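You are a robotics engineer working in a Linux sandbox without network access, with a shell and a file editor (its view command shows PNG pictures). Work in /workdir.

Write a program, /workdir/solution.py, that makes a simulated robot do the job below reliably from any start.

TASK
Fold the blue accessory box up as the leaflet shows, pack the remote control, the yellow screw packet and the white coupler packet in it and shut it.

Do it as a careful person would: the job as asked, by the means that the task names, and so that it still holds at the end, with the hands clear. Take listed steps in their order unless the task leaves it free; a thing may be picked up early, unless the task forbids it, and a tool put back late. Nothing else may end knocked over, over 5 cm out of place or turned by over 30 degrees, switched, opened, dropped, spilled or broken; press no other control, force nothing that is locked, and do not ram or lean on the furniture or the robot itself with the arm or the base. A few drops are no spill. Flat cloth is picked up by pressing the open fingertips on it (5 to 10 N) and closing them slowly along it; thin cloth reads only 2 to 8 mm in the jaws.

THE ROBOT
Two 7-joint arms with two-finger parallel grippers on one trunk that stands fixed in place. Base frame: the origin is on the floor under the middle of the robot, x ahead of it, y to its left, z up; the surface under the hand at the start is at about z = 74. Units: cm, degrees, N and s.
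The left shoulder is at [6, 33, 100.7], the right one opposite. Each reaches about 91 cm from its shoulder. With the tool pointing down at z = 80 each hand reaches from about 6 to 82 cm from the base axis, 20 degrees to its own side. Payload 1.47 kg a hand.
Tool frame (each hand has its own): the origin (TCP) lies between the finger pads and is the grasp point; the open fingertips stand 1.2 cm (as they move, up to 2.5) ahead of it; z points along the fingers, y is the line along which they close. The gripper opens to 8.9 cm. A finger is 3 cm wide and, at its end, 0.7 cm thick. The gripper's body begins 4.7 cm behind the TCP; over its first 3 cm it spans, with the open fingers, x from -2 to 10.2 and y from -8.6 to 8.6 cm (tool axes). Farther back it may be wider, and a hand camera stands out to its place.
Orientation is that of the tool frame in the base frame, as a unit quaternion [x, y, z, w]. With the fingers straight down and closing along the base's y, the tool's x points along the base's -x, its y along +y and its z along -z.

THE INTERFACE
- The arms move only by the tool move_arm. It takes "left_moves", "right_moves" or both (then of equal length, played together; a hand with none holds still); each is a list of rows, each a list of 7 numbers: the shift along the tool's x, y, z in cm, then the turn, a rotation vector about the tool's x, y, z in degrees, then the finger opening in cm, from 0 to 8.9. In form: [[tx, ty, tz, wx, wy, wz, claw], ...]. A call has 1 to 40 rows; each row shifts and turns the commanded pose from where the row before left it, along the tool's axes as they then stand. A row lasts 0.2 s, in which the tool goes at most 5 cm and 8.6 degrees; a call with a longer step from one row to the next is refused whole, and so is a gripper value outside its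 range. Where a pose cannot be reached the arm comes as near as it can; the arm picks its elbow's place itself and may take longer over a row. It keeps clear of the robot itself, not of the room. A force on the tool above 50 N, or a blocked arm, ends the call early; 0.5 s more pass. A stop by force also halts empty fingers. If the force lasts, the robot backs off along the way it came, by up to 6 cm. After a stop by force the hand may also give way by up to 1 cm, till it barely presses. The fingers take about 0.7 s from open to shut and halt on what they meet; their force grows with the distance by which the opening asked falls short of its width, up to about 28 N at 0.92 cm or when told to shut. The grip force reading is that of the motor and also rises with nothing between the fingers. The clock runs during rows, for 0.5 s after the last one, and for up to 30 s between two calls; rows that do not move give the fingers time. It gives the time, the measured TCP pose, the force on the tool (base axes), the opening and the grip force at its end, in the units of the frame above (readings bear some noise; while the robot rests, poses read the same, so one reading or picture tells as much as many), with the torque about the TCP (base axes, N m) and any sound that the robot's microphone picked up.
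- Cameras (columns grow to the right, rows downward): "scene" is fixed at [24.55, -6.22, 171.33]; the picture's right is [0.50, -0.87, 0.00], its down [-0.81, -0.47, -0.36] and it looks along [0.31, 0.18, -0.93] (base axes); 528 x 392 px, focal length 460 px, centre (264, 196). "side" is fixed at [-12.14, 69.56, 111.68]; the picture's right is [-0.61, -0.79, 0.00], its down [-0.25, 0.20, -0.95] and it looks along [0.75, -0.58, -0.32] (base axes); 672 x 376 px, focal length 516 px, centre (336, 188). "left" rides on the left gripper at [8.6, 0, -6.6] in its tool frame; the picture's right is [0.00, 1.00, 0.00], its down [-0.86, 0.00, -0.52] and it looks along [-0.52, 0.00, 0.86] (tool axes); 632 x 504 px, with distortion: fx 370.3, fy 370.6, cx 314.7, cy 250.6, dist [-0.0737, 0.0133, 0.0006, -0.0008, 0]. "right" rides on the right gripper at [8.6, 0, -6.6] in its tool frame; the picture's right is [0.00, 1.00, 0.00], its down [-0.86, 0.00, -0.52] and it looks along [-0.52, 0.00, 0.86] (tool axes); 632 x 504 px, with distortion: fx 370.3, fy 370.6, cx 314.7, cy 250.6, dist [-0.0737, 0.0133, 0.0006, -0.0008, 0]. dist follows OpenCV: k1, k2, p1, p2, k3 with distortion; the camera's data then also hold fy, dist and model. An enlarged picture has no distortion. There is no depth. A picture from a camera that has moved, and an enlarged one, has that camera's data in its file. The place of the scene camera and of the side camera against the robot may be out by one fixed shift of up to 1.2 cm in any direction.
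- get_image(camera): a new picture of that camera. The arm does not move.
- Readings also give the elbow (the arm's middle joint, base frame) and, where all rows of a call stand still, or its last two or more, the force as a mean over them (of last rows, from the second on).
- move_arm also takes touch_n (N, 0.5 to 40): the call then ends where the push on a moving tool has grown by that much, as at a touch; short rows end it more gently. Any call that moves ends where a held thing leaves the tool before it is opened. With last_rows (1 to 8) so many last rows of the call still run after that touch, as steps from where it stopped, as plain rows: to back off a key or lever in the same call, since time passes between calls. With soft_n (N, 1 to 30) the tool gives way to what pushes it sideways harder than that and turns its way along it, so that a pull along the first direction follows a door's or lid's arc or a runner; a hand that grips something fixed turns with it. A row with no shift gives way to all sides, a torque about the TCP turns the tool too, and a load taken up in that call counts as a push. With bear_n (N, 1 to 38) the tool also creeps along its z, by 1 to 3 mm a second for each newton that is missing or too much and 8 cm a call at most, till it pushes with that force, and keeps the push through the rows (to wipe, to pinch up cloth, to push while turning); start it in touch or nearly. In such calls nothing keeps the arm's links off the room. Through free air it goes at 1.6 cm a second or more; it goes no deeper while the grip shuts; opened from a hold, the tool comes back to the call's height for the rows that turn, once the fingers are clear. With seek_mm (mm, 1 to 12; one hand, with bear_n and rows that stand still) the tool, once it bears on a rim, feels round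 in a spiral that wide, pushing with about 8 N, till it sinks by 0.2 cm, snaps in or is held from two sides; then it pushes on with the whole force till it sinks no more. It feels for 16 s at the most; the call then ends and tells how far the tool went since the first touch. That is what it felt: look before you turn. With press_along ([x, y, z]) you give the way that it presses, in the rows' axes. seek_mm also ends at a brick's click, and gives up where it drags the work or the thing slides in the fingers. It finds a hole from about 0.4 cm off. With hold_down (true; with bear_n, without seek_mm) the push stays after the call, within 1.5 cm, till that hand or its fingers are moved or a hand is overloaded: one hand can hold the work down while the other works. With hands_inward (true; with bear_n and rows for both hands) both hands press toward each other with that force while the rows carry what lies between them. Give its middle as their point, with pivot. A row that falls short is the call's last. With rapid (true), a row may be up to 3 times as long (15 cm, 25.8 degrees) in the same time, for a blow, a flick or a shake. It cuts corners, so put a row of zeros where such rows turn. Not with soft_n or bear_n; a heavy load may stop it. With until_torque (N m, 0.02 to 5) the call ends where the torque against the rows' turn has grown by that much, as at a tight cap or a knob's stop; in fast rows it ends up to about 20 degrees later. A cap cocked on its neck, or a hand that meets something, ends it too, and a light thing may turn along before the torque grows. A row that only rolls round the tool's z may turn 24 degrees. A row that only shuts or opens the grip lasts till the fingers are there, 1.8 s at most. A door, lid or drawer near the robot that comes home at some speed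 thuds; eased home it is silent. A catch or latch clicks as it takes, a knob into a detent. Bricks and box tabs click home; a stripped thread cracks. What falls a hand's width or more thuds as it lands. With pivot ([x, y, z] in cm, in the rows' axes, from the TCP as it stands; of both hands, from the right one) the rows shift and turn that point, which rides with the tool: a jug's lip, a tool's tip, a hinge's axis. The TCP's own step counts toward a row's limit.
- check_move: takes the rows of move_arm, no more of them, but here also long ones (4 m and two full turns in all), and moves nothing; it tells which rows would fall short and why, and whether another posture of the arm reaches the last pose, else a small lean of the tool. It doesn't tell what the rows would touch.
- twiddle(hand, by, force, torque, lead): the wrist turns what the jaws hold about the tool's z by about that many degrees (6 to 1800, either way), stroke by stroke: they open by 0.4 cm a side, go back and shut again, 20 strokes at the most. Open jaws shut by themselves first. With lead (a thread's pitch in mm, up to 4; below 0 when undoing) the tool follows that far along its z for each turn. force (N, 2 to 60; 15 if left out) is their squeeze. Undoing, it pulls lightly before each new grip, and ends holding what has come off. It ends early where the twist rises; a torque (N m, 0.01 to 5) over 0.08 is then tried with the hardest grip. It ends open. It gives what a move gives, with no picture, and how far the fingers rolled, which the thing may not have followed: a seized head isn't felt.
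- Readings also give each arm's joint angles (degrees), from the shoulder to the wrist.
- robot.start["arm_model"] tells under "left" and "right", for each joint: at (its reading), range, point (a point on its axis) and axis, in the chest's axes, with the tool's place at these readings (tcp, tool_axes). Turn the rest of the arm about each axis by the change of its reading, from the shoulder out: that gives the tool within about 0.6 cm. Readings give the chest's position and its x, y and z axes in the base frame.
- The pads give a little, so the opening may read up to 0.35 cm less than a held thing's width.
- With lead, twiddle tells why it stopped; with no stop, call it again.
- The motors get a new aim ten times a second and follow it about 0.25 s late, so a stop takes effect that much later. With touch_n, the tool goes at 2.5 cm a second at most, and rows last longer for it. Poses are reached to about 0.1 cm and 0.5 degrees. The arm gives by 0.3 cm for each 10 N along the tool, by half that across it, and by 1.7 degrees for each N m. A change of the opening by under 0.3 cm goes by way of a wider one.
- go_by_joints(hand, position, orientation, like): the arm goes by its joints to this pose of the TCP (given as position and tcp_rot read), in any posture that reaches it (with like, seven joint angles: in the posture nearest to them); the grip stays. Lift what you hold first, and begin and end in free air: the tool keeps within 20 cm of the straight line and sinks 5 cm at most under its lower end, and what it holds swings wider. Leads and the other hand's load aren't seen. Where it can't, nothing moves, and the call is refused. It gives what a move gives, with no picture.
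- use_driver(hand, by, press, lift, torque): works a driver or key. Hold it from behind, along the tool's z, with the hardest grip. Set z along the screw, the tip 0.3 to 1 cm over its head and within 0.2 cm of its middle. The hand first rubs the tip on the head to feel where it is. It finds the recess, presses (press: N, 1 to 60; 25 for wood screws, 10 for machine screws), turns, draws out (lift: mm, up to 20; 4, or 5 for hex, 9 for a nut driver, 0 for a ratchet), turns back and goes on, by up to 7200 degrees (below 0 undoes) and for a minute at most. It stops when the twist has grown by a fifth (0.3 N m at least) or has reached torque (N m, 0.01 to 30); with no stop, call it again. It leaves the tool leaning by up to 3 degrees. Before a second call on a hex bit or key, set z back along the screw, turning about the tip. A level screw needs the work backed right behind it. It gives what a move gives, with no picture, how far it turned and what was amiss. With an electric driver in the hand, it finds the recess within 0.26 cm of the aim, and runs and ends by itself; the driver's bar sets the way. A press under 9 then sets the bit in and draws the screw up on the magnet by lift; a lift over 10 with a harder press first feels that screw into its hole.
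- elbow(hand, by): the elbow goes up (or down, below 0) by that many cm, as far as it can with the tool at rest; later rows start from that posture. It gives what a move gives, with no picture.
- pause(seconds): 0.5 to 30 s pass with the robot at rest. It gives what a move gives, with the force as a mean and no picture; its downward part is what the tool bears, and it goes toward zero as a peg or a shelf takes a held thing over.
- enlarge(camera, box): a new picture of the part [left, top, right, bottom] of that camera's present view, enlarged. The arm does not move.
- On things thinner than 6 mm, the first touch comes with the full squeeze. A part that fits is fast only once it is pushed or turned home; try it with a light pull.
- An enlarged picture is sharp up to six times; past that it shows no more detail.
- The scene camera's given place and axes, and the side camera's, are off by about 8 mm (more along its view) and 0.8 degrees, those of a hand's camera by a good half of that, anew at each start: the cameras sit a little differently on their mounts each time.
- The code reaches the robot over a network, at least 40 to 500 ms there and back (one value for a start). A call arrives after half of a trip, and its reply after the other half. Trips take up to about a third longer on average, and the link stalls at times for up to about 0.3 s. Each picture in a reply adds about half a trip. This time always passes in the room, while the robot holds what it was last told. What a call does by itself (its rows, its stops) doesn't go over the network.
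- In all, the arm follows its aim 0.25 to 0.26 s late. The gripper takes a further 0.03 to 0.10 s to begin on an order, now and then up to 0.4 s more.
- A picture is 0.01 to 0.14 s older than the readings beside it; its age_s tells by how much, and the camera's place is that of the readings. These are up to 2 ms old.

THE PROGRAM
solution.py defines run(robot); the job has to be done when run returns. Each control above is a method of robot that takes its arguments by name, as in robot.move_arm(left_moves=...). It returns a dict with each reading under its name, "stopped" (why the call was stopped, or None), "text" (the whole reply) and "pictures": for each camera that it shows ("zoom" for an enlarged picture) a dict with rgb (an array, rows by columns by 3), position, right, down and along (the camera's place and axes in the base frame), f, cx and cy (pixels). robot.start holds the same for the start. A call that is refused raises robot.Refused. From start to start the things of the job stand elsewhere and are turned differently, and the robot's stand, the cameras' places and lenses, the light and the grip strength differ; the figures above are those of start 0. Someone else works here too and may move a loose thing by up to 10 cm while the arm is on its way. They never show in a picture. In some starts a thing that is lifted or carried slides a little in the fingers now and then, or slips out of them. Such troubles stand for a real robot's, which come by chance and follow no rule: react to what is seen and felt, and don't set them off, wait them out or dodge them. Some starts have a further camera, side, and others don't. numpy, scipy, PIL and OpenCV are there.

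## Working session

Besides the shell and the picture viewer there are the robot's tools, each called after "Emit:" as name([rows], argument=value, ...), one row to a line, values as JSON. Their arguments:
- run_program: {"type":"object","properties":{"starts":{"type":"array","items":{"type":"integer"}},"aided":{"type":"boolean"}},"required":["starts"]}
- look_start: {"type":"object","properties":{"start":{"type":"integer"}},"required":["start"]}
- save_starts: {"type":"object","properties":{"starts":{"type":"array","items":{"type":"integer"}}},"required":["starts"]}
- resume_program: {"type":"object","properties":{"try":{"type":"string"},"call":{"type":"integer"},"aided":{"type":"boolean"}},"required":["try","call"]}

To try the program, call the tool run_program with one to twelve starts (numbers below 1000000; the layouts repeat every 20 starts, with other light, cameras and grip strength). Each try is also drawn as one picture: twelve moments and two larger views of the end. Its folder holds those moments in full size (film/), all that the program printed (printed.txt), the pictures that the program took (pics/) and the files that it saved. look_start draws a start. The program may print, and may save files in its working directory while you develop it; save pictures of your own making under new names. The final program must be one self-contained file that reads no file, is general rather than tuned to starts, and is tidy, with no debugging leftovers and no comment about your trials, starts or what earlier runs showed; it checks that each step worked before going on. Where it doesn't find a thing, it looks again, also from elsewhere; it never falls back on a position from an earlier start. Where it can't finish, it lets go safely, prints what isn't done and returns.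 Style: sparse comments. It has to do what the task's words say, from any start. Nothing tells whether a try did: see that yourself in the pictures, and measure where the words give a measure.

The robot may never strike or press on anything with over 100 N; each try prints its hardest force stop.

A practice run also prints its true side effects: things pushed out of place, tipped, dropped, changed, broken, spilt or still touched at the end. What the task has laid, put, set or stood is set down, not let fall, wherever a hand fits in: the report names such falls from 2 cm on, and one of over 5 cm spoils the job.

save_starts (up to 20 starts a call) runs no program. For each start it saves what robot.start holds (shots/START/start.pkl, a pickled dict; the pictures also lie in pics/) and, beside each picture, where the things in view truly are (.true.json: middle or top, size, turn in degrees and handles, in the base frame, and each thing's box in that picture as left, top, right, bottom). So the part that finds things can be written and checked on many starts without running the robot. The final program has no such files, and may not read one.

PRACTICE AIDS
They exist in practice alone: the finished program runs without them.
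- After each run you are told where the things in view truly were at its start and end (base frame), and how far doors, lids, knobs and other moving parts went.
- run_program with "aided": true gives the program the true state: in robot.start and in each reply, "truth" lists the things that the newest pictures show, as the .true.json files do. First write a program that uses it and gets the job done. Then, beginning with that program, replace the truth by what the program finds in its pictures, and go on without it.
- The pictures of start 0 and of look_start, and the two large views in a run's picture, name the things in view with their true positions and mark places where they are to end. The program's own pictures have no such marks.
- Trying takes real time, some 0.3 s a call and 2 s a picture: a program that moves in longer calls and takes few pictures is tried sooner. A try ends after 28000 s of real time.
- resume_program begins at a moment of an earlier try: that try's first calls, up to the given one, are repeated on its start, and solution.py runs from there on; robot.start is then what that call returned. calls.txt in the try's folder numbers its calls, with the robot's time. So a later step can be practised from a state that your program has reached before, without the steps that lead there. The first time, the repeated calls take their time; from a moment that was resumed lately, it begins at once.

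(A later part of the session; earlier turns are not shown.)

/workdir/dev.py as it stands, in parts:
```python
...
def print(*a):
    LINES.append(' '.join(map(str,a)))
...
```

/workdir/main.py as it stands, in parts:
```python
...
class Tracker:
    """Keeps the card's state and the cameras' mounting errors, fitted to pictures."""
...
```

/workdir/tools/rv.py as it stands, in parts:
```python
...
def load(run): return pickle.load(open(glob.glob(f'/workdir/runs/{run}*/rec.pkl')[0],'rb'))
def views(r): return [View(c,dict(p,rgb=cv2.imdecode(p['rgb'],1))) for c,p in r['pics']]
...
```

```bash
cd /workdir && for d in runs/051_start*; do echo == $d; grep -E "ears pinched|drag|eased|rolled|side 60|roll 120|squeezed" $d/dbg.txt | head -9 | grep -v "ears pinched" | sed -E 's/ box\[.*//' | cut -c1-170; done
```

```text
== runs/051_start17
[149] drag: l[-6.   2.9  3.1] F[3. 1. 1.] g0.28 25N r[ 0.5 -9.5  2.9] F[-5. -1. 27.] g0.32 25N 
[150] drag: l[-6.   2.9  3.2] F[ 5. -1.  0.] g0.30 25N r[ 0.4 -9.5  2.1] F[-6. -1. 32.] g0.32 26N fw=92 bw=73
[151] drag: l[-6.1  2.9  3.2] F[ 4. -1.  1.] g0.30 25N r[ 0.2 -9.6  0.3] F[-5. -1. 37.] g0.32 25N bw=92
[158] eased: l[-6.3  2.9  3.1] F[-3. -1.  1.] g0.35 25N r[-0.2 -9.8  0.7] F[2. 0. 1.] g0.32 26N fw=89 bw=90
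[167] rolled: l[-2.4 22.6  3.9] F[-0. -0.  0.] g0.00 r[ 0.1 -9.6  1. ] F[ 0. -0.  1.] g0.29 25N row=12
[168] side 60: l[-2.2 16.5 10.4] F[-1.  1.  0.] g0.00 r[ 0.1 -9.5  0.7] F[ 0. -1. -0.] g0.32 25N liw=7 row=1 lwt=8 low=56
[170] roll 120: l[-2.2  7.8  5.4] F[1. 1. 3.] g4.66 0N lwt=98 liw=21 low=89 lbe=90
[173] squeezed: l[-2.1  9.4  1.5] F[ 1. -1.  5.] g1.10 9N liw=109 lwt=69 fw=88 bw=88
== runs/051_start19
[153] drag: l[-6.2  2.8  3.5] F[ 5. -2. -1.] g0.32 17N r[ 0.5 -9.6  1.3] F[-4.  1. 22.] g0.32 18N fw=91 bw=82
[154] drag: l[-6.2  2.7  3.5] F[ 3. -3.  0.] g0.28 17N r[ 0.3 -9.7  0.3] F[-6. -2. 32.] g0.32 17N bw=92
[161] eased: l[-6.4  2.8  3.5] F[-3.  1.  6.] g0.33 17N r[ 0.  -9.7  0.6] F[ 2. -1. -0.] g0.32 17N fw=88 bw=90 rlw=-2
[170] rolled: l[-2.4 22.7  3.8] F[-0.  1. -1.] g0.00 r[ 0.4 -9.8  0.9] F[0. 1. 0.] g0.32 18N row=11
[171] side 60: l[-2.4 16.5 10.4] F[-1.  1. -0.] g0.00 r[ 0.3 -9.5  0.9] F[-0. -1. -0.] g0.32 17N liw=7 row=0 lwt=7 low=56
[173] roll 120: l[-2.4  7.9  5.6] F[-0.  0.  4.] g4.63 0N lwt=99 liw=20 low=90 lbe=90
[175] squeezed: l[-2.2  9.2  1.6] F[-0. -2.  7.] g1.99 16N liw=93 lwt=77 fw=87 bw=89
[179] squeezed: l[-2.4  9.4  1.4] F[-0.  1.  0.] g0.98 10N 
== runs/051_start22
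[152] drag: l[-6.2  2.9  3.3] F[ 4. -1.  0.] g0.31 21N r[ 0.4 -9.6  1.7] F[-4.  0. 24.] g0.32 21N fw=92 bw=76
[153] drag: l[-6.2  2.9  3.3] F[ 4. -2. -0.] g0.31 21N r[ 0.3 -9.6  0.3] F[-4.  0. 30.] g0.32 21N bw=91
[160] eased: l[-6.4  2.9  3.3] F[-2. -0.  4.] g0.31 21N r[-0.  -9.7  0.7] F[2. 0. 0.] g0.30 21N fw=89 bw=89
[169] rolled: l[-2.2 22.6  3.7] F[ 0. -0.  1.] g0.01 r[ 0.2 -9.6  1. ] F[-0.  0.  0.] g0.30 21N row=12
[170] side 60: l[-2.3 16.6 10.4] F[-0.  0.  0.] g0.01 r[ 0.2 -9.5  0.8] F[ 0. -1. -1.] g0.30 21N liw=6 row=0 lwt=7 low=56
[172] roll 120: l[-2.3  7.8  5.4] F[ 0. -1.  4.] g4.63 0N lwt=99 liw=21 low=90 lbe=90
[176] squeezed: l[-2.1  9.5  1.5] F[ 1. -1.  4.] g1.29 10N liw=107 lwt=70 fw=88 bw=87
[181] squeezed: l[-2.3  9.6  1.4] F[-0.  0. -0.] g0.96 2N lwt=81
== runs/051_start24
[149] drag: l[-6.1  3.   3.3] F[ 4. -2. -1.] g0.30 25N r[ 0.6 -9.6  1.9] F[-6.  0. 26.] g0.33 25N fw=91 bw=72
[150] drag: l[-6.1  3.   3.3] F[ 6. -3. -1.] g0.30 25N r[ 0.4 -9.6  0.8] F[-7.  1. 30.] g0.33 25N fw=92 bw=84
[151] drag: l[-6.2  3.   3.3] F[ 4. -3. -0.] g0.30 25N r[ 0.4 -9.6  0.3] F[-7.  0. 39.] g0.33 25N bw=88
[158] eased: l[-6.3  3.   3.4] F[-4. -1.  5.] g0.30 25N r[ 0.1 -9.8  0.7] F[3. 1. 1.] g0.34 25N fw=89 bw=87
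[167] rolled: l[-2.  22.7  3.6] F[-0.  1.  0.] g0.00 r[ 0.4 -9.7  0.9] F[-0.  0.  1.] g0.34 25N row=13
[168] side 60: l[-2.2 16.6 10.7] F[-1.  1.  1.] g0.00 r[ 0.5 -9.4  0.6] F[-0. -1.  1.] g0.27 26N liw=6 row=1 lwt=7 low=57
[170] roll 120: l[-2.1  7.9  5.4] F[-1. -0.  2.] g4.69 1N lwt=99 liw=22 low=90 lbe=90
[172] squeezed: l[-2.   9.5  1.5] F[0. 0. 4.] g0.97 7N liw=108 lwt=72 bw=86
== runs/051_start25
[148] drag: l[-6.2  3.1  3.1] F[ 4. -1.  1.] g0.30 25N r[ 0.3 -9.7  1.7] F[-4.  1. 24.] g0.30 25N fw=92 rfe=89 bw=78
[149] drag: l[-6.2  3.1  3.1] F[ 3. -1.  2.] g0.30 25N r[ 0.2 -9.6  0.3] F[-4.  2. 28.] g0.30 25N bw=92
[156] eased: l[-6.4  3.   3. ] F[-1.  0.  5.] g0.31 25N r[-0.1 -9.7  0.6] F[ 2. -2. -0.] g0.31 25N fw=89 bw=90
[165] rolled: l[-2.3 22.6  4. ] F[ 1. -0. -0.] g0.00 r[ 0.1 -9.6  0.8] F[-0. -0.  1.] g0.33 25N row=13
[166] side 60: l[-2.2 16.7 10.4] F[-1. -0.  0.] g0.00 r[ 0.1 -9.5  0.7] F[-1. -1. -0.] g0.33 25N liw=7 row=1 lwt=8 low=55
[168] roll 120: l[-2.4  7.9  5.3] F[-0. -1.  2.] g4.64 0N lwt=99 liw=21 low=90 lbe=90 bw=89
[172] squeezed: l[-2.4  9.6  1.3] F[-1. -3.  0.] g0.97 3N liw=99 lwt=81 fw=88
[183] rolled: l[-2.5 10.   1.3] F[ 0. -0.  5.] g0.92 27N r[ -2.3 -22.6   3.8] F[-0. -0. -0.] g0.01 
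== runs/051_start26
== runs/051_start27
[152] drag: l[-6.2  2.9  3.3] F[3. 2. 2.] g0.33 24N r[ 0.5 -9.3  1.5] F[-4. -3. 25.] g0.34 25N fw=92 bw=80
[153] drag: l[-6.2  2.9  3.3] F[4. 2. 2.] g0.33 24N r[ 0.3 -9.4  0.4] F[-4.  0. 30.] g0.34 24N bw=91
[160] eased: l[-6.4  2.8  3.3] F[-0. -1.  5.] g0.31 25N r[ 0.1 -9.8  0.8] F[ 2. -1.  0.] g0.33 25N fw=89 bw=90
[169] rolled: l[-2.4 22.8  3.7] F[ 0. -0.  1.] g0.00 r[ 0.2 -9.6  1.2] F[ 0. -0.  1.] g0.35 24N row=11
[170] side 60: l[-2.4 16.4 10.4] F[-1.  1. -1.] g0.00 r[ 0.1 -9.4  0.9] F[-1. -1.  0.] g0.27 25N liw=7 row=1 lwt=8 low=56
[172] roll 120: l[-2.2  7.8  5.5] F[0. 1. 2.] g4.66 0N lwt=99 liw=20 low=90 lbe=90
[175] squeezed: l[-2.1  9.6  1.4] F[ 1. -2.  3.] g0.96 4N liw=102 lwt=78 fw=88 bw=88
[188] rolled: l[-2.4 10.1  1. ] F[-1. -0.  4.] g0.91 27N r[ -2.4 -22.6   3.8] F[ 0. -0.  1.] g0.00 
== runs/051_start29
[152] drag: l[-6.2  2.9  3.2] F[ 4. -2.  0.] g0.32 24N r[ 0.2 -9.5  1.9] F[-4.  1. 25.] g0.34 24N fw=92 bw=73
[153] drag: l[-6.2  2.9  3.2] F[ 4. -3.  0.] g0.32 24N r[ 0.1 -9.5  0.4] F[-4.  3. 28.] g0.34 24N bw=90
[160] eased: l[-6.4  2.8  3.2] F[-2. -1.  4.] g0.31 24N r[-0.2 -9.8  0.7] F[3. 0. 0.] g0.33 24N fw=89 bw=88
[169] rolled: l[-2.3 22.6  3.8] F[-0. -0.  0.] g0.00 r[ 0.1 -9.7  1. ] F[-0.  0.  1.] g0.28 24N row=14 fw=84 bw=77
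[170] side 60: l[-2.4 16.5 10.5] F[1. 0. 0.] g0.00 r[ 0.1 -9.5  0.9] F[ 1. -0.  3.] g0.33 24N liw=6 row=1 lwt=7 low=57
[172] roll 120: l[-2.4  7.7  5.6] F[-1. -0.  3.] g4.65 0N lwt=57 liw=65 low=90 lbe=93
[174] squeezed: l[-2.2  9.4  1.8] F[ 2. -2.  3.] g1.77 18N lfe=90 liw=118 lwt=53 lbe=90 fw=86 bw=80
[178] squeezed: l[-2.4  9.4  1.6] F[0. 1. 1.] g0.91 8N liw=121 lwt=59
== runs/051_start3
[148] drag: l[-6.2  3.1  3.1] F[ 4. -1.  0.] g0.31 22N r[ 0.5 -9.6  1.4] F[-3.  0. 23.] g0.34 22N fw=92 bw=81
[149] drag: l[-6.2  3.1  3.1] F[ 4. -1. -0.] g0.31 22N r[ 0.4 -9.6  0.3] F[-5. -0. 31.] g0.34 22N bw=92
[156] eased: l[-6.4  3.1  3.1] F[-2.  0.  3.] g0.33 22N r[ 0.1 -9.8  0.7] F[ 4. -0. -0.] g0.34 22N fw=89 rfe=89 bw=90 rlw=-2
[165] rolled: l[-2.3 22.7  3.7] F[-1. -1. -0.] g0.00 r[ 0.3 -9.8  0.8] F[ 0. -0.  1.] g0.34 22N row=13
[166] side 60: l[-2.4 16.6 10.3] F[-1.  1. -0.] g0.00 r[ 0.4 -9.6  0.6] F[0. 0. 0.] g0.34 22N liw=6 row=1 lwt=7 low=56
[168] roll 120: l[-2.5  7.8  5.5] F[ 1. -0.  4.] g4.68 0N lwt=98 liw=23 low=89 lbe=90
[170] squeezed: l[-2.5  9.4  1.5] F[ 1. -1.  1.] g1.07 6N liw=110 lwt=69 fw=87 bw=88
[174] squeezed: l[-2.3  9.4  1.3] F[-0.  1. -1.] g0.94 3N 
== runs/051_start32
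[153] drag: l[-6.2  2.9  3.3] F[ 4.  1. -0.] g0.33 25N r[ 0.2 -9.4  2.3] F[-5. -1. 26.] g0.29 26N fw=91 bw=70
[154] drag: l[-6.2  2.9  3.3] F[ 5. -0. -0.] g0.33 25N r[ 0.1 -9.6  1.2] F[-5. -0. 31.] g0.29 25N fw=92 bw=81
[155] drag: l[-6.2  2.9  3.3] F[ 2. -1.  1.] g0.33 25N r[ 0.  -9.6  0.3] F[-5. -1. 38.] g0.29 25N bw=91
[162] eased: l[-6.4  2.8  3.3] F[-1. -1.  4.] g0.32 25N r[-0.3 -9.9  0.6] F[ 3. -0.  0.] g0.32 25N fw=89 bw=89
[171] rolled: l[-2.4 22.7  3.9] F[ 1. -1. -1.] g0.02 r[-0.2 -9.8  0.9] F[ 0.  1. -0.] g0.29 25N row=12
[172] side 60: l[-2.4 16.5 10.5] F[-1.  1.  0.] g0.02 r[-0.1 -9.5  0.7] F[-0. -1.  0.] g0.29 25N liw=7 row=1 lwt=8 low=56
[174] roll 120: l[-2.3  7.9  5.5] F[ 1. -1.  3.] g4.63 0N lwt=99 liw=20 low=89 lbe=90
[177] squeezed: l[-2.3  9.5  1.5] F[ 1. -1.  4.] g0.97 10N liw=109 lwt=71 fw=88 bw=88
== runs/051_start34
[189] drag: l[-6.1  2.9  3.3] F[ 4. -0. -1.] g0.32 24N r[ 0.4 -9.4  2.6] F[-6. -1. 27.] g0.31 24N fw=91 bw=70
[190] drag: l[-6.2  2.9  3.3] F[ 5. -1. -1.] g0.32 24N r[ 0.2 -9.6  1.6] F[-6.  1. 31.] g0.31 24N rfe=89 fw=92 bw=80
[191] drag: l[-6.2  2.8  3.3] F[ 3. -4. -1.] g0.32 24N r[ 0.1 -9.7  0.3] F[-6. -2. 38.] g0.31 24N bw=92
[198] eased: l[-6.4  2.8  3.3] F[-3.  0.  4.] g0.33 24N r[-0.3 -9.8  0.6] F[ 3. -0.  1.] g0.33 24N fw=89 bw=90
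[207] rolled: l[-2.3 22.6  3.9] F[-0. -1.  0.] g0.00 r[-0.  -9.7  0.8] F[0. 0. 0.] g0.29 25N row=13
[208] side 60: l[-2.4 16.6 10.5] F[0. 0. 0.] g0.00 r[ 0.  -9.6  0.6] F[ 1. -1.  1.] g0.29 24N liw=6 row=1 lwt=7 low=56
[210] roll 120: l[-2.4  7.8  5.5] F[-1.  1.  3.] g4.69 0N lwt=99 liw=20 low=90 lbe=90
[212] squeezed: l[-2.5  9.4  1.6] F[ 1. -1.  4.] g0.95 3N liw=103 lwt=77 fw=88 bw=89
== runs/051_start38
[149] drag: l[-6.1  2.9  3.3] F[ 4. -1. -0.] g0.31 26N r[ 0.4 -9.5  1.8] F[-5. -1. 25.] g0.30 25N fw=92 bw=73
[150] drag: l[-6.1  2.9  3.4] F[ 4. -2.  0.] g0.31 25N r[ 0.2 -9.5  0.4] F[-5.  1. 29.] g0.30 25N bw=88
[157] eased: l[-6.3  2.8  3.3] F[-5. -0.  5.] g0.33 25N r[ 0.  -9.7  0.8] F[3. 1. 0.] g0.30 25N fw=90
[166] rolled: l[-2.3 22.5  3.7] F[0. 0. 0.] g0.02 r[ 0.3 -9.8  1. ] F[0. 1. 2.] g0.29 25N row=14 fw=84 bw=75
[167] side 60: l[-2.3 16.7 10.3] F[ 0.  0. -0.] g0.02 r[ 0.3 -9.5  1. ] F[ 0. -0.  5.] g0.33 26N liw=6 row=1 lwt=7 low=56
[169] roll 120: l[-2.4  7.8  5.3] F[-0. -1.  3.] g4.66 0N lwt=45 liw=82 low=90 lbe=94
[171] squeezed: l[-1.9  9.4  1.8] F[ 4. -6.  8.] g2.64 22N liw=116 rfe=85 rbe=84 lbe=90 fw=86
[175] squeezed: l[-2.2  9.7  1.6] F[ 3. -2. -0.] g1.10 12N liw=123 lwt=56 bw=81
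```

```bash
cd /workdir && cat tools/log.py | head -40; python tools/log.py runs/051_start38 150 168 b | cut -c1-260
```

```text
# log.py RUNDIR from to : calls with pose, force and (if logged) truth changes
import pickle,sys,numpy as np
np.set_printoptions(precision=1,suppress=True,linewidth=220)
L=pickle.load(open(f'/workdir/runs/{sys.argv[1]}/log.pkl','rb')); mem={}
for e in L[1:]:
    k,kw,o,n=e[:4]; T=e[4] if len(e)>4 else {}
    ch={a:b for a,b in T.items() if np.abs(np.array(b)-mem.get(a,0)).max()>(0.9 if np.ndim(b)==0 else 0.15)}; mem.update(ch)
    if int(sys.argv[2])<=n<=int(sys.argv[3]):
        hs=[h for h in('left','right') if h+'_moves' in kw or kw.get('hand')==h]
        print(n,'t%.0f'%o['t'],k[:4],'bear%s'%kw['bear_n'] if 'bear_n' in kw else '',*[f"{h[0]}{'*%d'%len(kw.get(h+'_moves',[])) if h in hs else ''}{np.array(o[h+'_position'])} F{np.array(o[h+'_ft_force']).round()} g{o[h+'_finger_gap']:.1f}" for h in('left','right') if h in hs or len(sys.argv)>4],(o['stopped'] or '')[:60],*[f'{a}={np.round(b,1) if np.ndim(b) else round(b)}' for a,b in ch.items()])Traceback (most recent call last):
  File "/workdir/tools/log.py", line 4, in <module>
    L=pickle.load(open(f'/workdir/runs/{sys.argv[1]}/log.pkl','rb')); mem={}
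                  ~~~~^^^^^^^^^^^^^^^^^^^^^^^^^^^^^^^^^^^^^^^^^^^^^
FileNotFoundError: [Errno 2] No such file or directory: '/workdir/runs/runs/051_start38/log.pkl'
```

```bash
cd /workdir && cat tools/ang.py; python tools/log.py runs/051_start29 153 171 b | cut -c1-260
```

```text
# ang.py RUNDIR from to keys... : exact truth per call
import pickle,sys,numpy as np
np.set_printoptions(precision=2,suppress=True,linewidth=220)
L=pickle.load(open(f'/workdir/runs/{sys.argv[1]}/log.pkl','rb'))
for e in L[1:]:
    k,kw,o,n,T=e
    if int(sys.argv[2])<=n<=int(sys.argv[3]):
        hs=[h for h in('left','right') if h+'_moves' in kw]
        print(n,*[f"{h[0]} z{o[h+'_position'][2]-74:.2f} F{np.array(o[h+'_ft_force']).round()} g{o[h+'_finger_gap']:.2f}/{o[h+'_finger_force']:.0f}" for h in hs],*[f'{a}={T.get(a)}' for a in sys.argv[4:]],o.get('heard') or '')Traceback (most recent call last):
  File "/workdir/tools/log.py", line 4, in <module>
    L=pickle.load(open(f'/workdir/runs/{sys.argv[1]}/log.pkl','rb')); mem={}
                  ~~~~^^^^^^^^^^^^^^^^^^^^^^^^^^^^^^^^^^^^^^^^^^^^^
FileNotFoundError: [Errno 2] No such file or directory: '/workdir/runs/runs/051_start29/log.pkl'
```

```bash
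cd /workdir && python tools/log.py 051_start38 150 168 b | cut -c1-260; echo; python tools/log.py 051_start29 153 171 b | cut -c1-260
```

```text
150 t345 move bear33 l[36.8 16.9 79.8] F[ 3. -1.  0.] g0.3 r*10[43.1  4.5 76.9] F[-4.  1. 28.] g0.3  bw=88
151 t347 move  l[36.8 16.9 79.8] F[ 3. -2.  2.] g0.3 r*6[43.1  4.2 76.8] F[ 1.  4. 13.] g0.3  rbe=88 rfe=88
152 t348 move  l[36.8 16.8 79.8] F[ 2. -3.  1.] g0.3 r*4[42.9  4.1 76.8] F[1. 5. 8.] g0.3  blu=[42.7 13.8 74.2  0.   0. ]
153 t350 move  l[36.7 16.7 79.8] F[-0. -4.  1.] g0.3 r*4[42.8  4.  76.9] F[1. 5. 2.] g0.4  blu=[42.7 13.7 74.2 -1.   0. ]
154 t351 move  l[36.7 16.6 79.8] F[-2. -4.  5.] g0.3 r*4[42.8  3.8 77. ] F[ 1.  4. -1.] g0.4  blu=[42.7 13.6 74.3 -1.   1. ]
155 t353 move  l[36.8 16.6 79.8] F[-4. -3.  6.] g0.3 r*4[42.8  3.7 77.2] F[2. 3. 0.] g0.4 
156 t354 move  l[36.7 16.7 79.8] F[-4.  1.  6.] g0.3 r*3[42.9  4.2 77.1] F[ 3. -2. -1.] g0.3  rbe=90 fw=91 rfe=90
157 t354 move  l*1[36.5 16.8 79.8] F[-4. -0.  5.] g0.3 r[42.9  4.3 77.2] F[2. 1. 0.] g0.3  blu=[42.8 13.8 74.4 -1.   2. ] fw=90
158 t358 move  l*8[36.5 16.9 86.4] F[-0. -0. -1.] g4.0 r[42.8  4.4 77.3] F[-0. -1.  0.] g0.3  blu=[42.6 13.9 74.5  0.   2. ]
159 t359 move  l*4[42.3 27.1 92.8] F[-1.  0.  1.] g0.0 r[42.8  4.4 77.3] F[ 1. -0. -0.] g0.3 
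163 t367 move  l*18[ 38.2  46.1 103.8] F[-1. -0. -0.] g0.0 r[42.8  4.4 77.3] F[1. 0. 0.] g0.3 
164 t368 go_b  l*0[ 38.  46. 103.] F[-0.  0.  0.] g0.0 r[42.8  4.4 77.3] F[-0.  1. -1.] g0.3 
165 t371 move  l*9[40.2 43.3 95.6] F[ 1. -0.  0.] g0.0 r*9[42.9  3.5 77.4] F[ 1. -1.  1.] g0.3  blu=[42.6 13.6 76.6  1.  14. ] row=14 rwt=1 fw=84 bw=75 l=0
166 t373 move  l*8[40.3 38.3 79.3] F[0. 0. 0.] g0.0 r[42.9  3.5 77.4] F[0. 1. 2.] g0.3 
167 t376 move  l*9[39.8 31.9 86.3] F[ 0.  0. -0.] g0.0 r*9[42.9  4.4 77.4] F[ 0. -0.  5.] g0.3  blu=[42.5 13.9 74.2  1.   1. ] liw=6 row=1 lwt=7 low=56
168 t380 move  l*21[39.8 23.5 82.9] F[-0.  1.  3.] g7.0 r[42.8  4.3 77.4] F[-0. -1.  4.] g0.3  blu=[42.4 13.8 74.1  1.   0. ] lwt=61 rfe=91 liw=25 lfe=98 low=91 lbe=99

153 t397 move bear33 l[39.1 17.1 79.6] F[ 4. -3.  0.] g0.3 r*10[45.3  4.7 76.8] F[-3.  3. 28.] g0.3  blu=[45.1 14.3 74.2  1.   0. ] bw=90
154 t399 move  l[39.1 17.  79.6] F[ 3. -3.  1.] g0.3 r*6[45.3  4.5 76.8] F[ 0.  6. 13.] g0.4  blu=[45.1 14.2 74.2  0.   0. ] rbe=87 rfe=87
155 t401 move  l[39.  17.  79.6] F[ 2. -4.  2.] g0.3 r*4[45.2  4.3 76.8] F[1. 5. 8.] g0.4 
156 t402 move  l[39.  16.9 79.6] F[ 1. -4.  2.] g0.3 r*4[45.   4.1 76.8] F[1. 5. 3.] g0.4  blu=[45.  14.  74.2 -1.   0. ] rbe=86 rfe=86
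157 t404 move  l[39.  16.8 79.6] F[-2. -4.  5.] g0.3 r*4[45.  4. 77.] F[1. 4. 0.] g0.4  blu=[45.  13.8 74.3 -1.   1. ]
158 t406 move  l[39.  16.8 79.7] F[-3. -5.  4.] g0.3 r*4[45.   3.9 77.1] F[ 2.  3. -0.] g0.4 
159 t407 move  l[39.  16.9 79.7] F[-3. -1.  5.] g0.3 r*3[45.   4.3 77.1] F[4. 1. 0.] g0.4  fw=90 rbe=89 rfe=88
160 t408 move  l*1[38.8 17.  79.6] F[-2. -2.  4.] g0.3 r[45.   4.5 77.2] F[2. 0. 0.] g0.3  blu=[45.1 14.  74.3 -1.   1. ] fw=89 bw=88
161 t412 move  l*8[38.8 17.2 86.3] F[ 1. -0. -0.] g4.0 r[45.   4.5 77.2] F[ 0.  1. -0.] g0.3  blu=[44.8 14.  74.3  0.   1. ] rbe=90 rfe=90 rlw=1
162 t414 move  l*4[44.2 27.4 92.9] F[-0. -0.  1.] g0.0 r[45.   4.5 77.2] F[-0.  0. -0.] g0.3 
166 t423 move  l*18[ 38.  46. 104.] F[-0.  0. -1.] g0.0 r[45.   4.5 77.2] F[ 0.  1. -0.] g0.3 
167 t424 go_b  l*0[ 38.  46. 103.] F[-0. -0.  1.] g0.0 r[45.   4.5 77.2] F[-0. -0.  0.] g0.3 
168 t427 move  l*9[42.2 43.4 95.6] F[0. 0. 0.] g0.0 r*9[45.   3.6 77.4] F[-1.  0.  1.] g0.4  blu=[44.4 13.8 76.4  3.  13. ] rfe=88 rbe=87 row=12 rwt=1 fw=84 bw=77
169 t429 move  l*8[42.2 38.4 79.3] F[ 0. -0.  0.] g0.0 r[45.   3.6 77.3] F[-0.  0.  1.] g0.3  blu=[44.7 13.7 76.6  1.  14. ] rfe=90 rbe=90 row=14
170 t432 move  l*9[41.7 31.7 86.5] F[1. 0. 0.] g0.0 r*9[45.   4.4 77.3] F[ 1. -0.  3.] g0.3  blu=[44.6 13.9 74.2  1.   0. ] liw=6 row=1 lwt=7 low=57
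171 t437 move  l*21[42.  23.3 83.1] F[1. 2. 3.] g7.0 r[45.   4.4 77.3] F[-0. -2.  4.] g0.3  blu=[44.6 13.8 74.1  2.   0. ] lwt=62 rfe=91 rbe=90 liw=20 low=91 lbe=97
```

```bash
cd /workdir && cat > tools/ep.py <<'E'
import pickle,sys,glob,re,numpy as np
np.set_printoptions(precision=2,suppress=True,linewidth=220)
for d in sorted(sum([glob.glob(f'runs/{r}_start*') for r in sys.argv[1:]],[])):
    try: txt=open(d+'/dbg.txt').read(); L=pickle.load(open(d+'/log.pkl','rb'))
    except Exception: continue
    m=re.findall(r'\[(\d+)\] ears pinched: r\[(.*?)\]',txt); e=re.findall(r'\[(\d+)\] eased',txt); r=re.findall(r'\[(\d+)\] rolled',txt)
    if not(m and r): continue
    def st(n):
        T={}
        for x in L[1:]:
            if x[3]<=n: T.update(x[4]); o=x[2]
        return T,o
    n=int(m[-1][0]); T,o=st(n); T1,o1=st(int(e[-1])+1); T2,o2=st(int(r[0])); nd=txt.count('drag:')
    def loc(T,o):
        b=T['blu']; a=np.radians(b[3]); p=np.array(o['right_position'])-[b[0],b[1],74]
        return np.array([p[0]*np.cos(a)+p[1]*np.sin(a),-p[0]*np.sin(a)+p[1]*np.cos(a),p[2]-2.47])
    print(d[5:].ljust(12),loc(T,o),f"bw{T['bw']:.1f} fw{T['fw']:.1f} g{o['right_finger_force']:.0f} nd{nd} | ",loc(T1,o1),f"bz{T1['blu'][2]:.1f} t{T1['blu'][4]:.0f} bw{T1['bw']:.1f} fw{T1['fw']:.1f} | bw{T2['bw']:.1f} fw{T2['fw']:.1f} row{T2.get('row',0):.0f} tilt{T2['blu'][4]} bz{T2['blu'][2]}")
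E
python tools/ep.py 048 049 050 051
```

```text
048_start0   [ 0.48 -9.35  2.36] bw66.4 fw90.1 g26 nd2 |  [ 0.09 -9.4   1.11] bz74.6 t2 bw85.4 fw89.7 | bw84.8 fw89.2 row12 tilt14 bz77.1
048_start14  [ 0.61 -9.32  2.48] bw66.9 fw90.1 g20 nd2 |  [-0.1  -9.43  0.73] bz74.4 t1 bw89.1 fw88.6 | bw87.3 fw87.0 row12 tilt14 bz76.9
048_start18  [ 0.48 -9.5   2.59] bw65.8 fw90.0 g25 nd3 |  [ 0.1  -9.43  0.53] bz74.3 t1 bw87.5 fw89.3 | bw86.4 fw88.6 row14 tilt15 bz76.7
048_start2   [ 0.71 -9.5   2.21] bw66.7 fw90.1 g21 nd2 |  [ 0.48 -9.55  0.65] bz74.3 t1 bw85.5 fw89.4 | bw86.5 fw90.9 row15 tilt15 bz76.6
048_start7   [ 0.21 -9.35  2.4 ] bw66.5 fw89.9 g25 nd2 |  [ 0.03 -9.51  0.68] bz74.3 t1 bw84.2 fw89.5 | bw84.3 fw90.0 row14 tilt14 bz76.6
048_start9   [ 0.47 -9.36  2.24] bw66.7 fw90.0 g26 nd2 |  [ 0.14 -9.46  0.74] bz74.4 t1 bw85.4 fw89.0 | bw86.2 fw90.3 row14 tilt14 bz76.6
049_start1   [ 0.5  -9.57  2.64] bw66.9 fw90.0 g25 nd2 |  [ 0.17 -9.56  0.61] bz74.3 t1 bw88.7 fw89.0 | bw87.1 fw87.6 row13 tilt14 bz76.8
049_start10  [ 0.63 -9.42  2.78] bw66.3 fw90.0 g25 nd3 |  [ 0.35 -9.53  0.66] bz74.3 t1 bw89.2 fw89.3 | bw88.0 fw88.2 row13 tilt14 bz76.7
049_start11  [ 0.86 -9.54  2.67] bw66.9 fw89.9 g25 nd2 |  [ 0.5  -9.52  0.69] bz74.3 t1 bw89.4 fw89.0 | bw85.3 fw85.5 row14 tilt14 bz76.7
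049_start13  [ 0.35 -9.49  2.48] bw67.1 fw89.7 g23 nd2 |  [ 0.01 -9.44  0.99] bz74.4 t1 bw87.3 fw89.0 | bw85.7 fw87.6 row12 tilt14 bz77.0
049_start3   [ 0.61 -9.51  2.03] bw68.0 fw89.7 g22 nd4 |  [ 0.37 -9.55  0.59] bz74.3 t1 bw84.4 fw89.1 | bw83.1 fw88.2 row13 tilt14 bz76.6
049_start8   [ 0.47 -9.4   1.99] bw70.6 fw90.0 g25 nd3 |  [ 0.1  -9.51  0.5 ] bz74.2 t0 bw87.1 fw89.3 | bw86.7 fw89.3 row14 tilt14 bz76.7
050_start11  [ 0.83 -9.58  2.61] bw67.0 fw90.1 g25 nd2 |  [ 0.41 -9.58  0.6 ] bz74.2 t1 bw89.1 fw89.1 | bw87.3 fw87.7 row13 tilt14 bz76.7
050_start15  [ 0.66 -9.57  2.67] bw66.2 fw89.9 g25 nd3 |  [ 0.42 -9.56  0.6 ] bz74.3 t1 bw88.9 fw89.0 | bw87.5 fw87.8 row14 tilt14 bz76.7
050_start16  [ 0.68 -9.28  2.55] bw66.5 fw89.8 g22 nd3 |  [ 0.25 -9.5   0.64] bz74.3 t1 bw88.0 fw89.2 | bw86.8 fw88.4 row14 tilt14 bz76.8
050_start17  [ 0.29 -9.46  2.09] bw68.3 fw90.0 g25 nd3 |  [ 0.15 -9.5   0.61] bz74.3 t1 bw83.9 fw89.4 | bw82.9 fw88.8 row14 tilt15 bz76.7
050_start4   [ 0.53 -9.42  2.72] bw65.7 fw89.8 g23 nd3 |  [ 0.05 -9.48  0.92] bz74.7 t1 bw89.9 fw89.1 | bw88.4 fw87.8 row12 tilt15 bz77.0
050_start6   [ 0.5  -9.38  2.43] bw67.1 fw90.1 g25 nd3 |  [ 0.02 -9.51  0.55] bz74.3 t1 bw87.4 fw89.4 | bw86.3 fw88.5 row14 tilt15 bz76.8
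050_start7   [ 0.36 -9.35  2.43] bw67.7 fw89.9 g25 nd2 |  [ 0.21 -9.51  0.52] bz74.2 t1 bw88.5 fw89.1 | bw87.4 fw88.3 row13 tilt14 bz76.7
051_start17  [ 0.18 -9.42  2.93] bw65.8 fw90.0 g26 nd3 |  [-0.09 -9.47  0.62] bz74.3 t1 bw89.8 fw89.3 | bw89.7 fw89.3 row12 tilt15 bz77.0
051_start19  [ 0.73 -9.5   2.69] bw67.7 fw90.0 g17 nd2 |  [ 0.44 -9.56  0.68] bz74.3 t1 bw90.1 fw88.3 | bw90.0 fw88.2 row11 tilt14 bz77.0
051_start22  [ 0.62 -9.5   2.49] bw67.6 fw89.9 g21 nd2 |  [ 0.26 -9.56  0.72] bz74.3 t1 bw88.8 fw88.9 | bw88.7 fw88.8 row12 tilt14 bz77.0
051_start24  [ 0.72 -9.6   2.26] bw68.3 fw90.0 g25 nd3 |  [ 0.52 -9.51  0.7 ] bz74.4 t1 bw86.8 fw89.3 | bw86.8 fw89.3 row13 tilt15 bz76.9
051_start25  [ 0.52 -9.53  2.77] bw67.0 fw89.9 g25 nd2 |  [ 0.32 -9.53  0.65] bz74.3 t1 bw90.0 fw88.7 | bw89.9 fw88.6 row13 tilt14 bz76.8
051_start27  [ 0.67 -9.29  2.12] bw73.0 fw90.1 g24 nd2 |  [ 0.25 -9.57  0.78] bz74.3 t1 bw89.5 fw89.4 | bw89.5 fw89.3 row11 tilt14 bz77.0
051_start29  [ 0.37 -9.6   2.48] bw67.1 fw89.9 g24 nd2 |  [ 0.17 -9.49  0.78] bz74.3 t1 bw87.9 fw88.9 | bw77.2 fw84.3 row14 tilt14 bz76.6
051_start3   [ 0.77 -9.5   2.73] bw67.5 fw90.0 g22 nd2 |  [ 0.62 -9.57  0.73] bz74.3 t1 bw89.7 fw88.8 | bw89.6 fw88.7 row13 tilt14 bz76.7
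051_start32  [ 0.41 -9.42  2.63] bw66.3 fw89.9 g25 nd3 |  [ 0.14 -9.53  0.66] bz74.3 t1 bw89.2 fw88.9 | bw89.1 fw88.8 row12 tilt14 bz76.9
051_start34  [ 0.49 -9.52  2.79] bw67.4 fw90.1 g24 nd3 |  [ 0.08 -9.47  0.64] bz74.3 t1 bw90.0 fw89.0 | bw89.9 fw88.9 row13 tilt14 bz76.8
051_start38  [ 0.53 -9.45  2.38] bw66.4 fw90.4 g25 nd2 |  [ 0.2  -9.47  0.85] bz74.5 t2 bw86.9 fw90.0 | bw75.0 fw84.1 row14 tilt14 bz76.6
```

```bash
cd /workdir && cat tools/rv.py; COLS=3 python tools/rv.py 051_start26 17; grep -n "" runs/051_start24/dbg.txt | sed -n '/lid\|gripped\|found\|held\|down\|stowed\|>>/p' | head -40 | cut -c1-200
```

```text
# replay recorded looks offline: rv.py RUN [n ...] draws overlays to /tmp/m.png
import sys,glob,pickle,time; sys.path.insert(0,'/workdir')
from dev import *; from builtins import print
def load(run): return pickle.load(open(glob.glob(f'/workdir/runs/{run}*/rec.pkl')[0],'rb'))
def views(r): return [View(c,dict(p,rgb=cv2.imdecode(p['rgb'],1))) for c,p in r['pics']]
def tracker(r):
    T=Tracker(); T.state=r['state'].copy(); T.offsets=r['offsets'].copy(); return T
def truth(r):
    T=r['truth']; b=T.get('blue accessory box'); return (np.r_[b['centre'][:2],b['yaw']+90] if b else None),{KEY[key(n)]:t['now'] for n,t in T.items() if 'now' in t and n.startswith('blue')}
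def draw(T,v,k=1):
    im=cv2.resize(np.uint8(np.clip(v.rgb[...,::-1],0,255)),None,fx=k,fy=k,interpolation=cv2.INTER_CUBIC); o=T.offset(v)
    px,d=v.project(T.card.points(T.state),o)
    for p in px[d>5]:
        if abs(p).max()<5000: cv2.circle(im,tuple(np.int32(((p+.5)*k-.5)*16)),4,(255,0,255),-1,cv2.LINE_AA,4)
    i,n,q,m=T.card.match(T.state,v,o,0.3)
    for p,e in zip(px[i],m[np.isfinite(m)]): cv2.circle(im,tuple(np.int32(((p+.5)*k-.5)*16)),20,(0,255,0) if abs(e)<.08 else (0,255,255) if abs(e)<.16 else (0,0,255),-1,cv2.LINE_AA,4)
    return im
def sheet(ims,cols=3,w=600,h=480,f='/tmp/m.png'):
    o=[]
    for i in ims:
        k=min(w/i.shape[1],h/i.shape[0]); i=cv2.resize(i,None,fx=k,fy=k,interpolation=cv2.INTER_AREA)[:h,:w]; o.append(np.pad(i,((0,h-i.shape[0]),(0,w-i.shape[1]),(0,0))))
    o+=[o[0]*0]*(-len(o)%cols); cv2.imwrite(f,np.vstack([np.hstack(o[i:i+cols]) for i in range(0,len(o),cols)]))
if __name__=='__main__':
    R=load(sys.argv[1]); ims=[]
    for r in R:
        if str(r['n']) in sys.argv[2:]:
            for v in views(r):
                im=draw(tracker(r),v) if not os.environ.get('RAW') else np.uint8(v.rgb[...,::-1]).copy(); cv2.putText(im,f"{r['n']} {v.camera}",(5,20),0,0.7,(0,255,255),2); ims.append(im)
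    sheet(ims,int(os.environ.get('COLS',3)))
9:   >> 37 stopped in row 3 (left hand): the held thing left the tool
44:   >> 173 heard: click, click stopped in row 6 (left hand): the held thing left the tool
49:   >> 189 stopped in row 9 (right hand): the held thing left the tool
54:   >> 196 heard: click, click
58:[208] found: yel e[0.1 0.  0.  0.5]
59:[211] gripped: r[ 15.1 -32.9   2.1] F[-0. -0.  0.] g4.63 26N riw=98
61:[215] held: yel [0.04 2.4  9.62] az-1 e[ 0.2  0.  -0.1 -0.8]
62:[217] down: r[0.2 2.5 1.6] F[-0. -0.  1.] g4.63 26N 
63:[225] found: whi e[0.1 0.  0.  0.5]
64:[228] gripped: r[ 14.7 -40.1   2.2] F[-0. -0. -0.] g4.12 24N 
66:[232] held: whi [-0.07 -2.57  9.62] az1 e[-0.1 -0.1 -0.3  1. ]
67:[234] down: r[ 0.5 -2.2  1.3] F[-0.  1. -0.] g4.12 24N 
68:[241] found: rem e[0.3 0.1 0.  0.5]
69:[244] gripped: r[ 15.3 -25.5   2.4] F[0. 0. 0.] g4.01 25N 
70:   >> 245 heard: thud stopped in row 18 (right hand): the held thing left the tool
71:[247] stowed: rem NONE[37.8 -4.4 74.  -3. ]
76:[270] found: rem NONE[37.8 -4.4 74.  -3. ]
78:[275] found: rem NONE[37.8 -4.4 74.  -3. ]
80:[280] found: rem NONE[37.8 -4.4 74.  -3. ]
82:[285] found: rem NONE[37.8 -4.4 74.  -3. ]
83:[287] stowed: rem NONE[37.8 -4.4 74.  -3. ]
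85:[292] found: rem NONE[37.8 -4.4 74.  -3. ]
87:[297] found: rem NONE[37.8 -4.4 74.  -3. ]
89:[302] found: rem NONE[37.8 -4.4 74.  -3. ]
91:[307] found: rem NONE[37.8 -4.4 74.  -3. ]
92:[309] stowed: rem NONE[37.8 -4.4 74.  -3. ]
94:[314] found: rem NONE[37.8 -4.4 74.  -3. ]
96:[319] found: rem NONE[37.8 -4.4 74.  -3. ]
98:[324] found: rem NONE[37.8 -4.4 74.  -3. ]
100:[329] found: rem NONE[37.8 -4.4 74.  -3. ]
101:[331] stowed: rem NONE[37.8 -4.4 74.  -3. ]
103:[336] found: rem NONE[37.8 -4.4 74.  -3. ]
105:[341] found: rem NONE[37.8 -4.4 74.  -3. ]
107:[346] found: rem NONE[37.8 -4.4 74.  -3. ]
109:[351] found: rem NONE[37.8 -4.4 74.  -3. ]
110:[353] stowed: rem NONE[37.8 -4.4 74.  -3. ]
```

View /tmp/m.png

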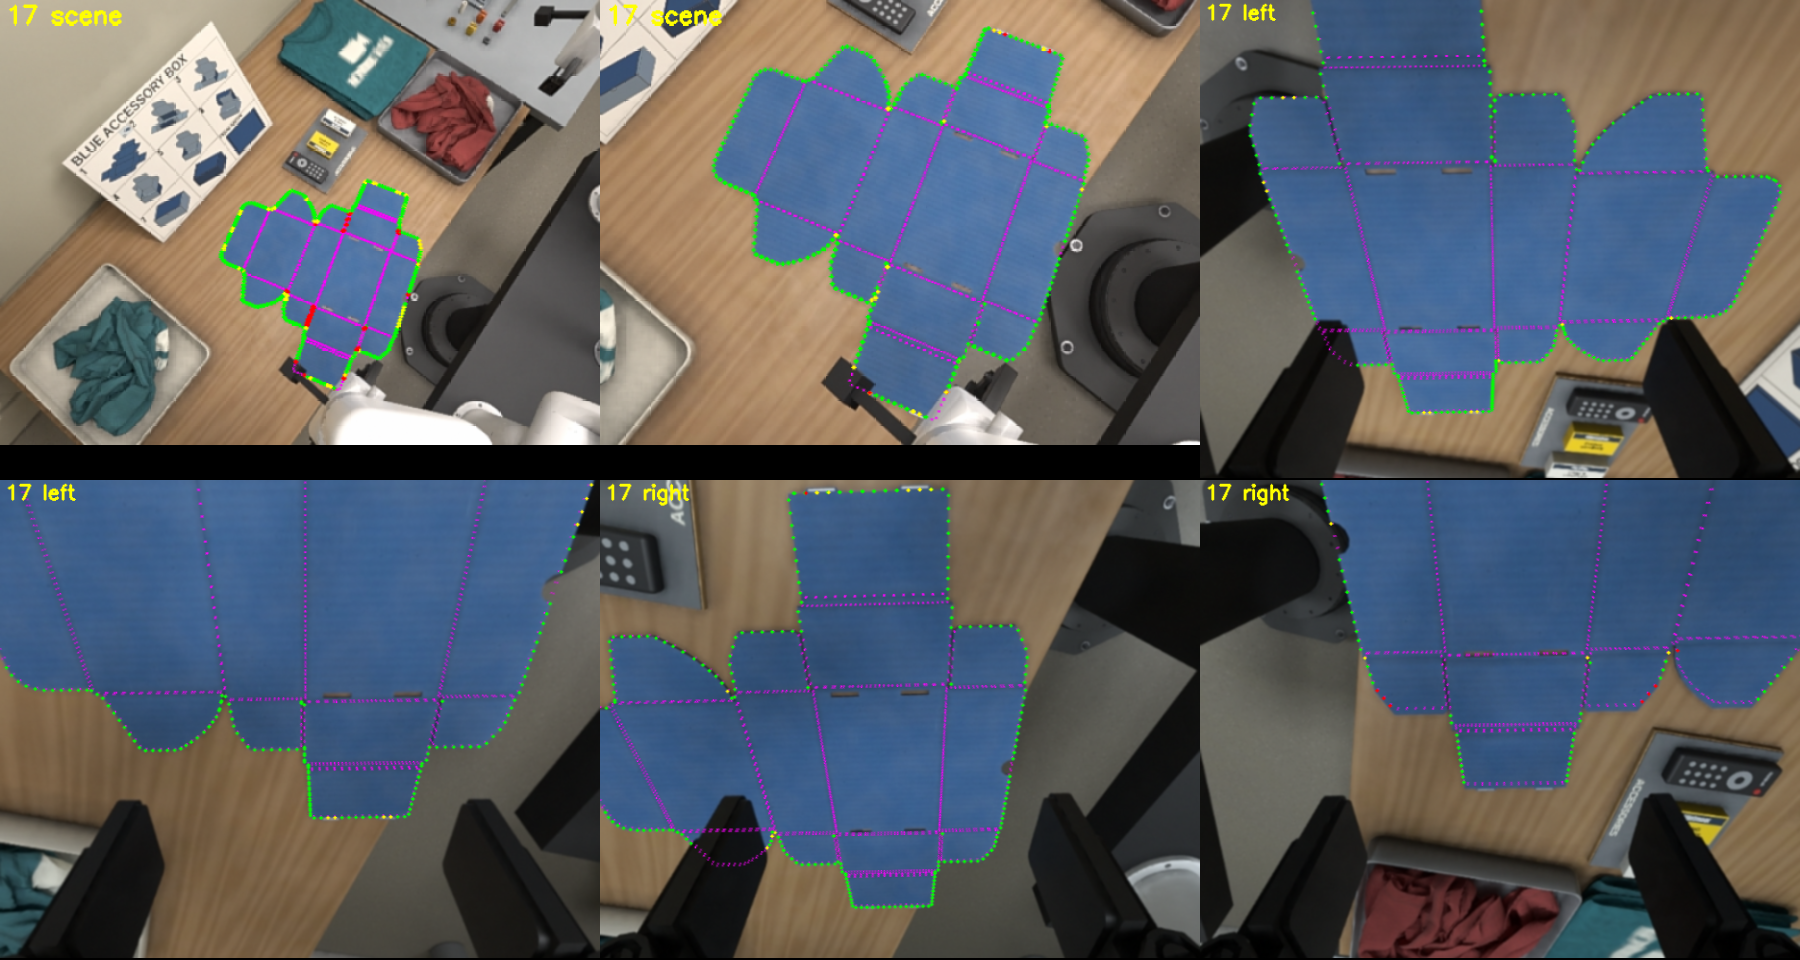

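```bash
cd /workdir && cat > /tmp/t.py <<'E'
import sys; sys.path.insert(0,'/workdir/tools'); from rv import *
R=load('051_start26')
for r in R[:1]:
    V=views(r)[1:]; print([ (c,p.get('age_s')) for c,p in r['pics']]); print(r['offsets'].round(2))
    for reach in (3,5):
      for rep in (1,2,3):
        T=Tracker(); T.state=r['state'].copy()
        for k in range(rep): T.fit(V,np.r_[3,3,5,np.zeros(len(T.card.names))],reach if k==0 else 1.5,calibrate=True)
        print(reach,rep,np.round(T.shares,2),T.state[:3],T.offsets[2].round(2))
    for keep in ([0,1,2,3],[0,1,2,4]):
        T=Tracker(); T.state=r['state'].copy(); T.fit([V[i] for i in keep],np.r_[3,3,5,np.zeros(len(T.card.names))],3,calibrate=True); print(keep,np.round(T.shares,2),T.offsets[2].round(2))
E
python /tmp/t.py; python tools/log.py 051_start26 1 18 | cut -c1-200; grep -h survey runs/05[01]_start*/dbg.txt | cut -c1-100
```

```text
[('scene', 0.015), ('scene', 0.023), ('left', 0.045), ('left', 0.029), ('right', 0.046), ('right', 0.039)]
[[ 0.08 -0.59  1.11 -0.66  0.25 -0.45]
 [-0.17 -0.05  0.5   0.16  0.22  0.49]
 [ 0.25  0.03  0.12 -0.13 -0.17  0.74]]
3 1 [0.79 0.76 0.79 0.77 0.4 ] [47.15 22.82 15.88] [ 0.25  0.03  0.12 -0.13 -0.17  0.74]
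3 2 [0.79 0.76 0.8  0.77 0.39] [47.15 22.83 15.87] [ 0.25  0.04  0.12 -0.13 -0.16  0.74]
3 3 [0.79 0.76 0.8  0.77 0.4 ] [47.15 22.83 15.87] [ 0.25  0.04  0.12 -0.13 -0.17  0.74]
5 1 [0.79 0.76 0.79 0.77 0.41] [47.15 22.81 15.88] [ 0.25  0.02  0.11 -0.13 -0.17  0.73]
5 2 [0.79 0.77 0.8  0.77 0.39] [47.15 22.83 15.87] [ 0.25  0.04  0.12 -0.13 -0.16  0.74]
5 3 [0.79 0.76 0.8  0.77 0.4 ] [47.15 22.83 15.87] [ 0.25  0.04  0.12 -0.13 -0.17  0.74]
[0, 1, 2, 3] [0.79 0.77 0.8  0.77] [ 0.    0.07  0.06 -0.04  0.08  0.46]
[0, 1, 2, 4] [0.79 0.77 0.8  0.82] [ 0.21 -0.32 -0.21  0.06  0.18  0.52]
1 t3 go_b  l*0[ 38.  46. 103.] F[2. 0. 0.] g8.9  blu=[47.3 22.8 74.1 16.   0. ] rem=[73.4  7.6 75.8  5.   0. ] yel=[74.   0.3 75.8  5.   0. ] whi=[74.6 -7.2 75.8  5.   0. ]
2 t7 go_b  r*0[ 40.  -29.9 103. ] F[-0.  0. -0.] g8.9 
3 t8 go_b  l*0[ 38.  46. 103.] F[1. 0. 1.] g8.9 
6 t12 move  l*15[50.6 35.4 96.8] F[ 0. -0.  0.] g8.9 
8 t18 move  l*24[52.9 27.4 96.8] F[-0.  0.  1.] g8.9 
10 t23 move  l*19[ 38.   46.  102.8] F[ 0.  0. -0.] g8.9 
11 t24 go_b  l*0[ 38.  46. 103.] F[0. 0. 0.] g8.9 
12 t27 move  r*11[49.9  7.8 96.5] F[ 1. -0.  0.] g8.9 
14 t33 move  r*24[47.7 15.8 96.6] F[-0.  0.  0.] g8.9 
16 t37 move  r*18[ 40.  -30.1 102.8] F[ 0.  0. -1.] g8.9 
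17 t39 go_b  r*0[ 40.1 -30.  102.9] F[ 0. -1. -0.] g8.9 
[17] survey: [48.  16.6  5.5] sh[0.9 0.8 0.9 0.8 0.9] e[ 0.05 -0.02  0.48]
[17] survey: [ 42.3  22.9 -10.3] sh[0.9 0.8 0.9 0.9 1. ] e[0.06 0.03 0.66]
[17] survey: [ 46.   15.1 -10.7] sh[0.8 0.8 0.8 0.8 0.9] e[-0.03  0.17  0.32]
[17] survey: [40.2 14.9  5.2] sh[0.8 0.9 0.9 0.9 1. ] e[-0.11  0.04 -0.81]
[17] survey: [44.1 15.1 13.9] sh[0.9 0.8 0.9 0.8 0.9] e[ 0.07 -0.    0.91]
[17] survey: [34.7 18.3 15.9] sh[0.9 0.8 0.8 0.8 0.9] e[ 0.14 -0.03 -0.08]
[17] survey: [35.6 15.  -0.6] sh[0.9 0.8 0.8 0.9 0.7] e[-0.03 -0.03 -0.56]
[17] survey: [47.3 22.8 16.3] sh[0.9 0.9 1.  0.9 1. ] e[-0.04  0.09  0.26]
[17] survey: [41.9 26.8  3.5] sh[1.  0.9 0.9 0.8 0.9] e[-0.07 -0.01  0.53]
[17] survey: [40.2 15.   5.2] sh[0.8 0.8 0.9 0.9 0.9] e[-0.11  0.05 -0.83]
[17] survey: [44.1 15.1 13.8] sh[0.9 0.8 0.9 0.8 0.8] e[0.06 0.   0.8 ]
[17] survey: [48.9  7.8  2.9] sh[0.9 0.8 0.9 0.9 1. ] e[-0.04 -0.   -0.12]
[17] survey: [35.7 15.1 -0. ] sh[0.9 0.9 0.9 0.8 0.8] e[ 0.1   0.07 -0.01]
[17] survey: [34.4 21.5 22.3] sh[1.  0.8 0.9 0.9 1. ] e[ 0.09 -0.03  0.3 ]
[17] survey: [47.2 22.8 15.9] sh[0.8 0.8 0.8 0.8 0.4] e[-0.15  0.02 -0.12]
[31] survey: [47.2 22.8 15.9] sh[0.8 0.8 0.8 0.8 0.4] e[-0.13  0.01 -0.15]
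[45] survey: [47.2 22.8 15.8] sh[0.8 0.8 0.8 0.7 0.4] e[-0.14  0.03 -0.16]
[17] survey: [42.  26.8  3.8] sh[1.  0.8 0.9 0.9 1. ] e[-0.03 -0.02  0.79]
[17] survey: [53.2  9.9 -2.8] sh[1.  0.8 0.8 0.9 0.7] e[ 0.04 -0.02  0.24]
[17] survey: [34.7 18.3 16. ] sh[0.9 0.8 0.7 0.8 0.9] e[ 0.13 -0.03  0.  ]
[17] survey: [ 46.1  20.2 -13.9] sh[0.9 0.8 0.8 0.8 0.9] e[-0.01 -0.03  0.14]
[17] survey: [43.1  7.4 15.3] sh[0.9 0.9 0.9 0.9 1. ] e[0.01 0.03 0.31]
[17] survey: [36.9 17.3 13.8] sh[1.  0.8 0.9 0.9 0.9] e[ 0.08 -0.06 -0.16]
```

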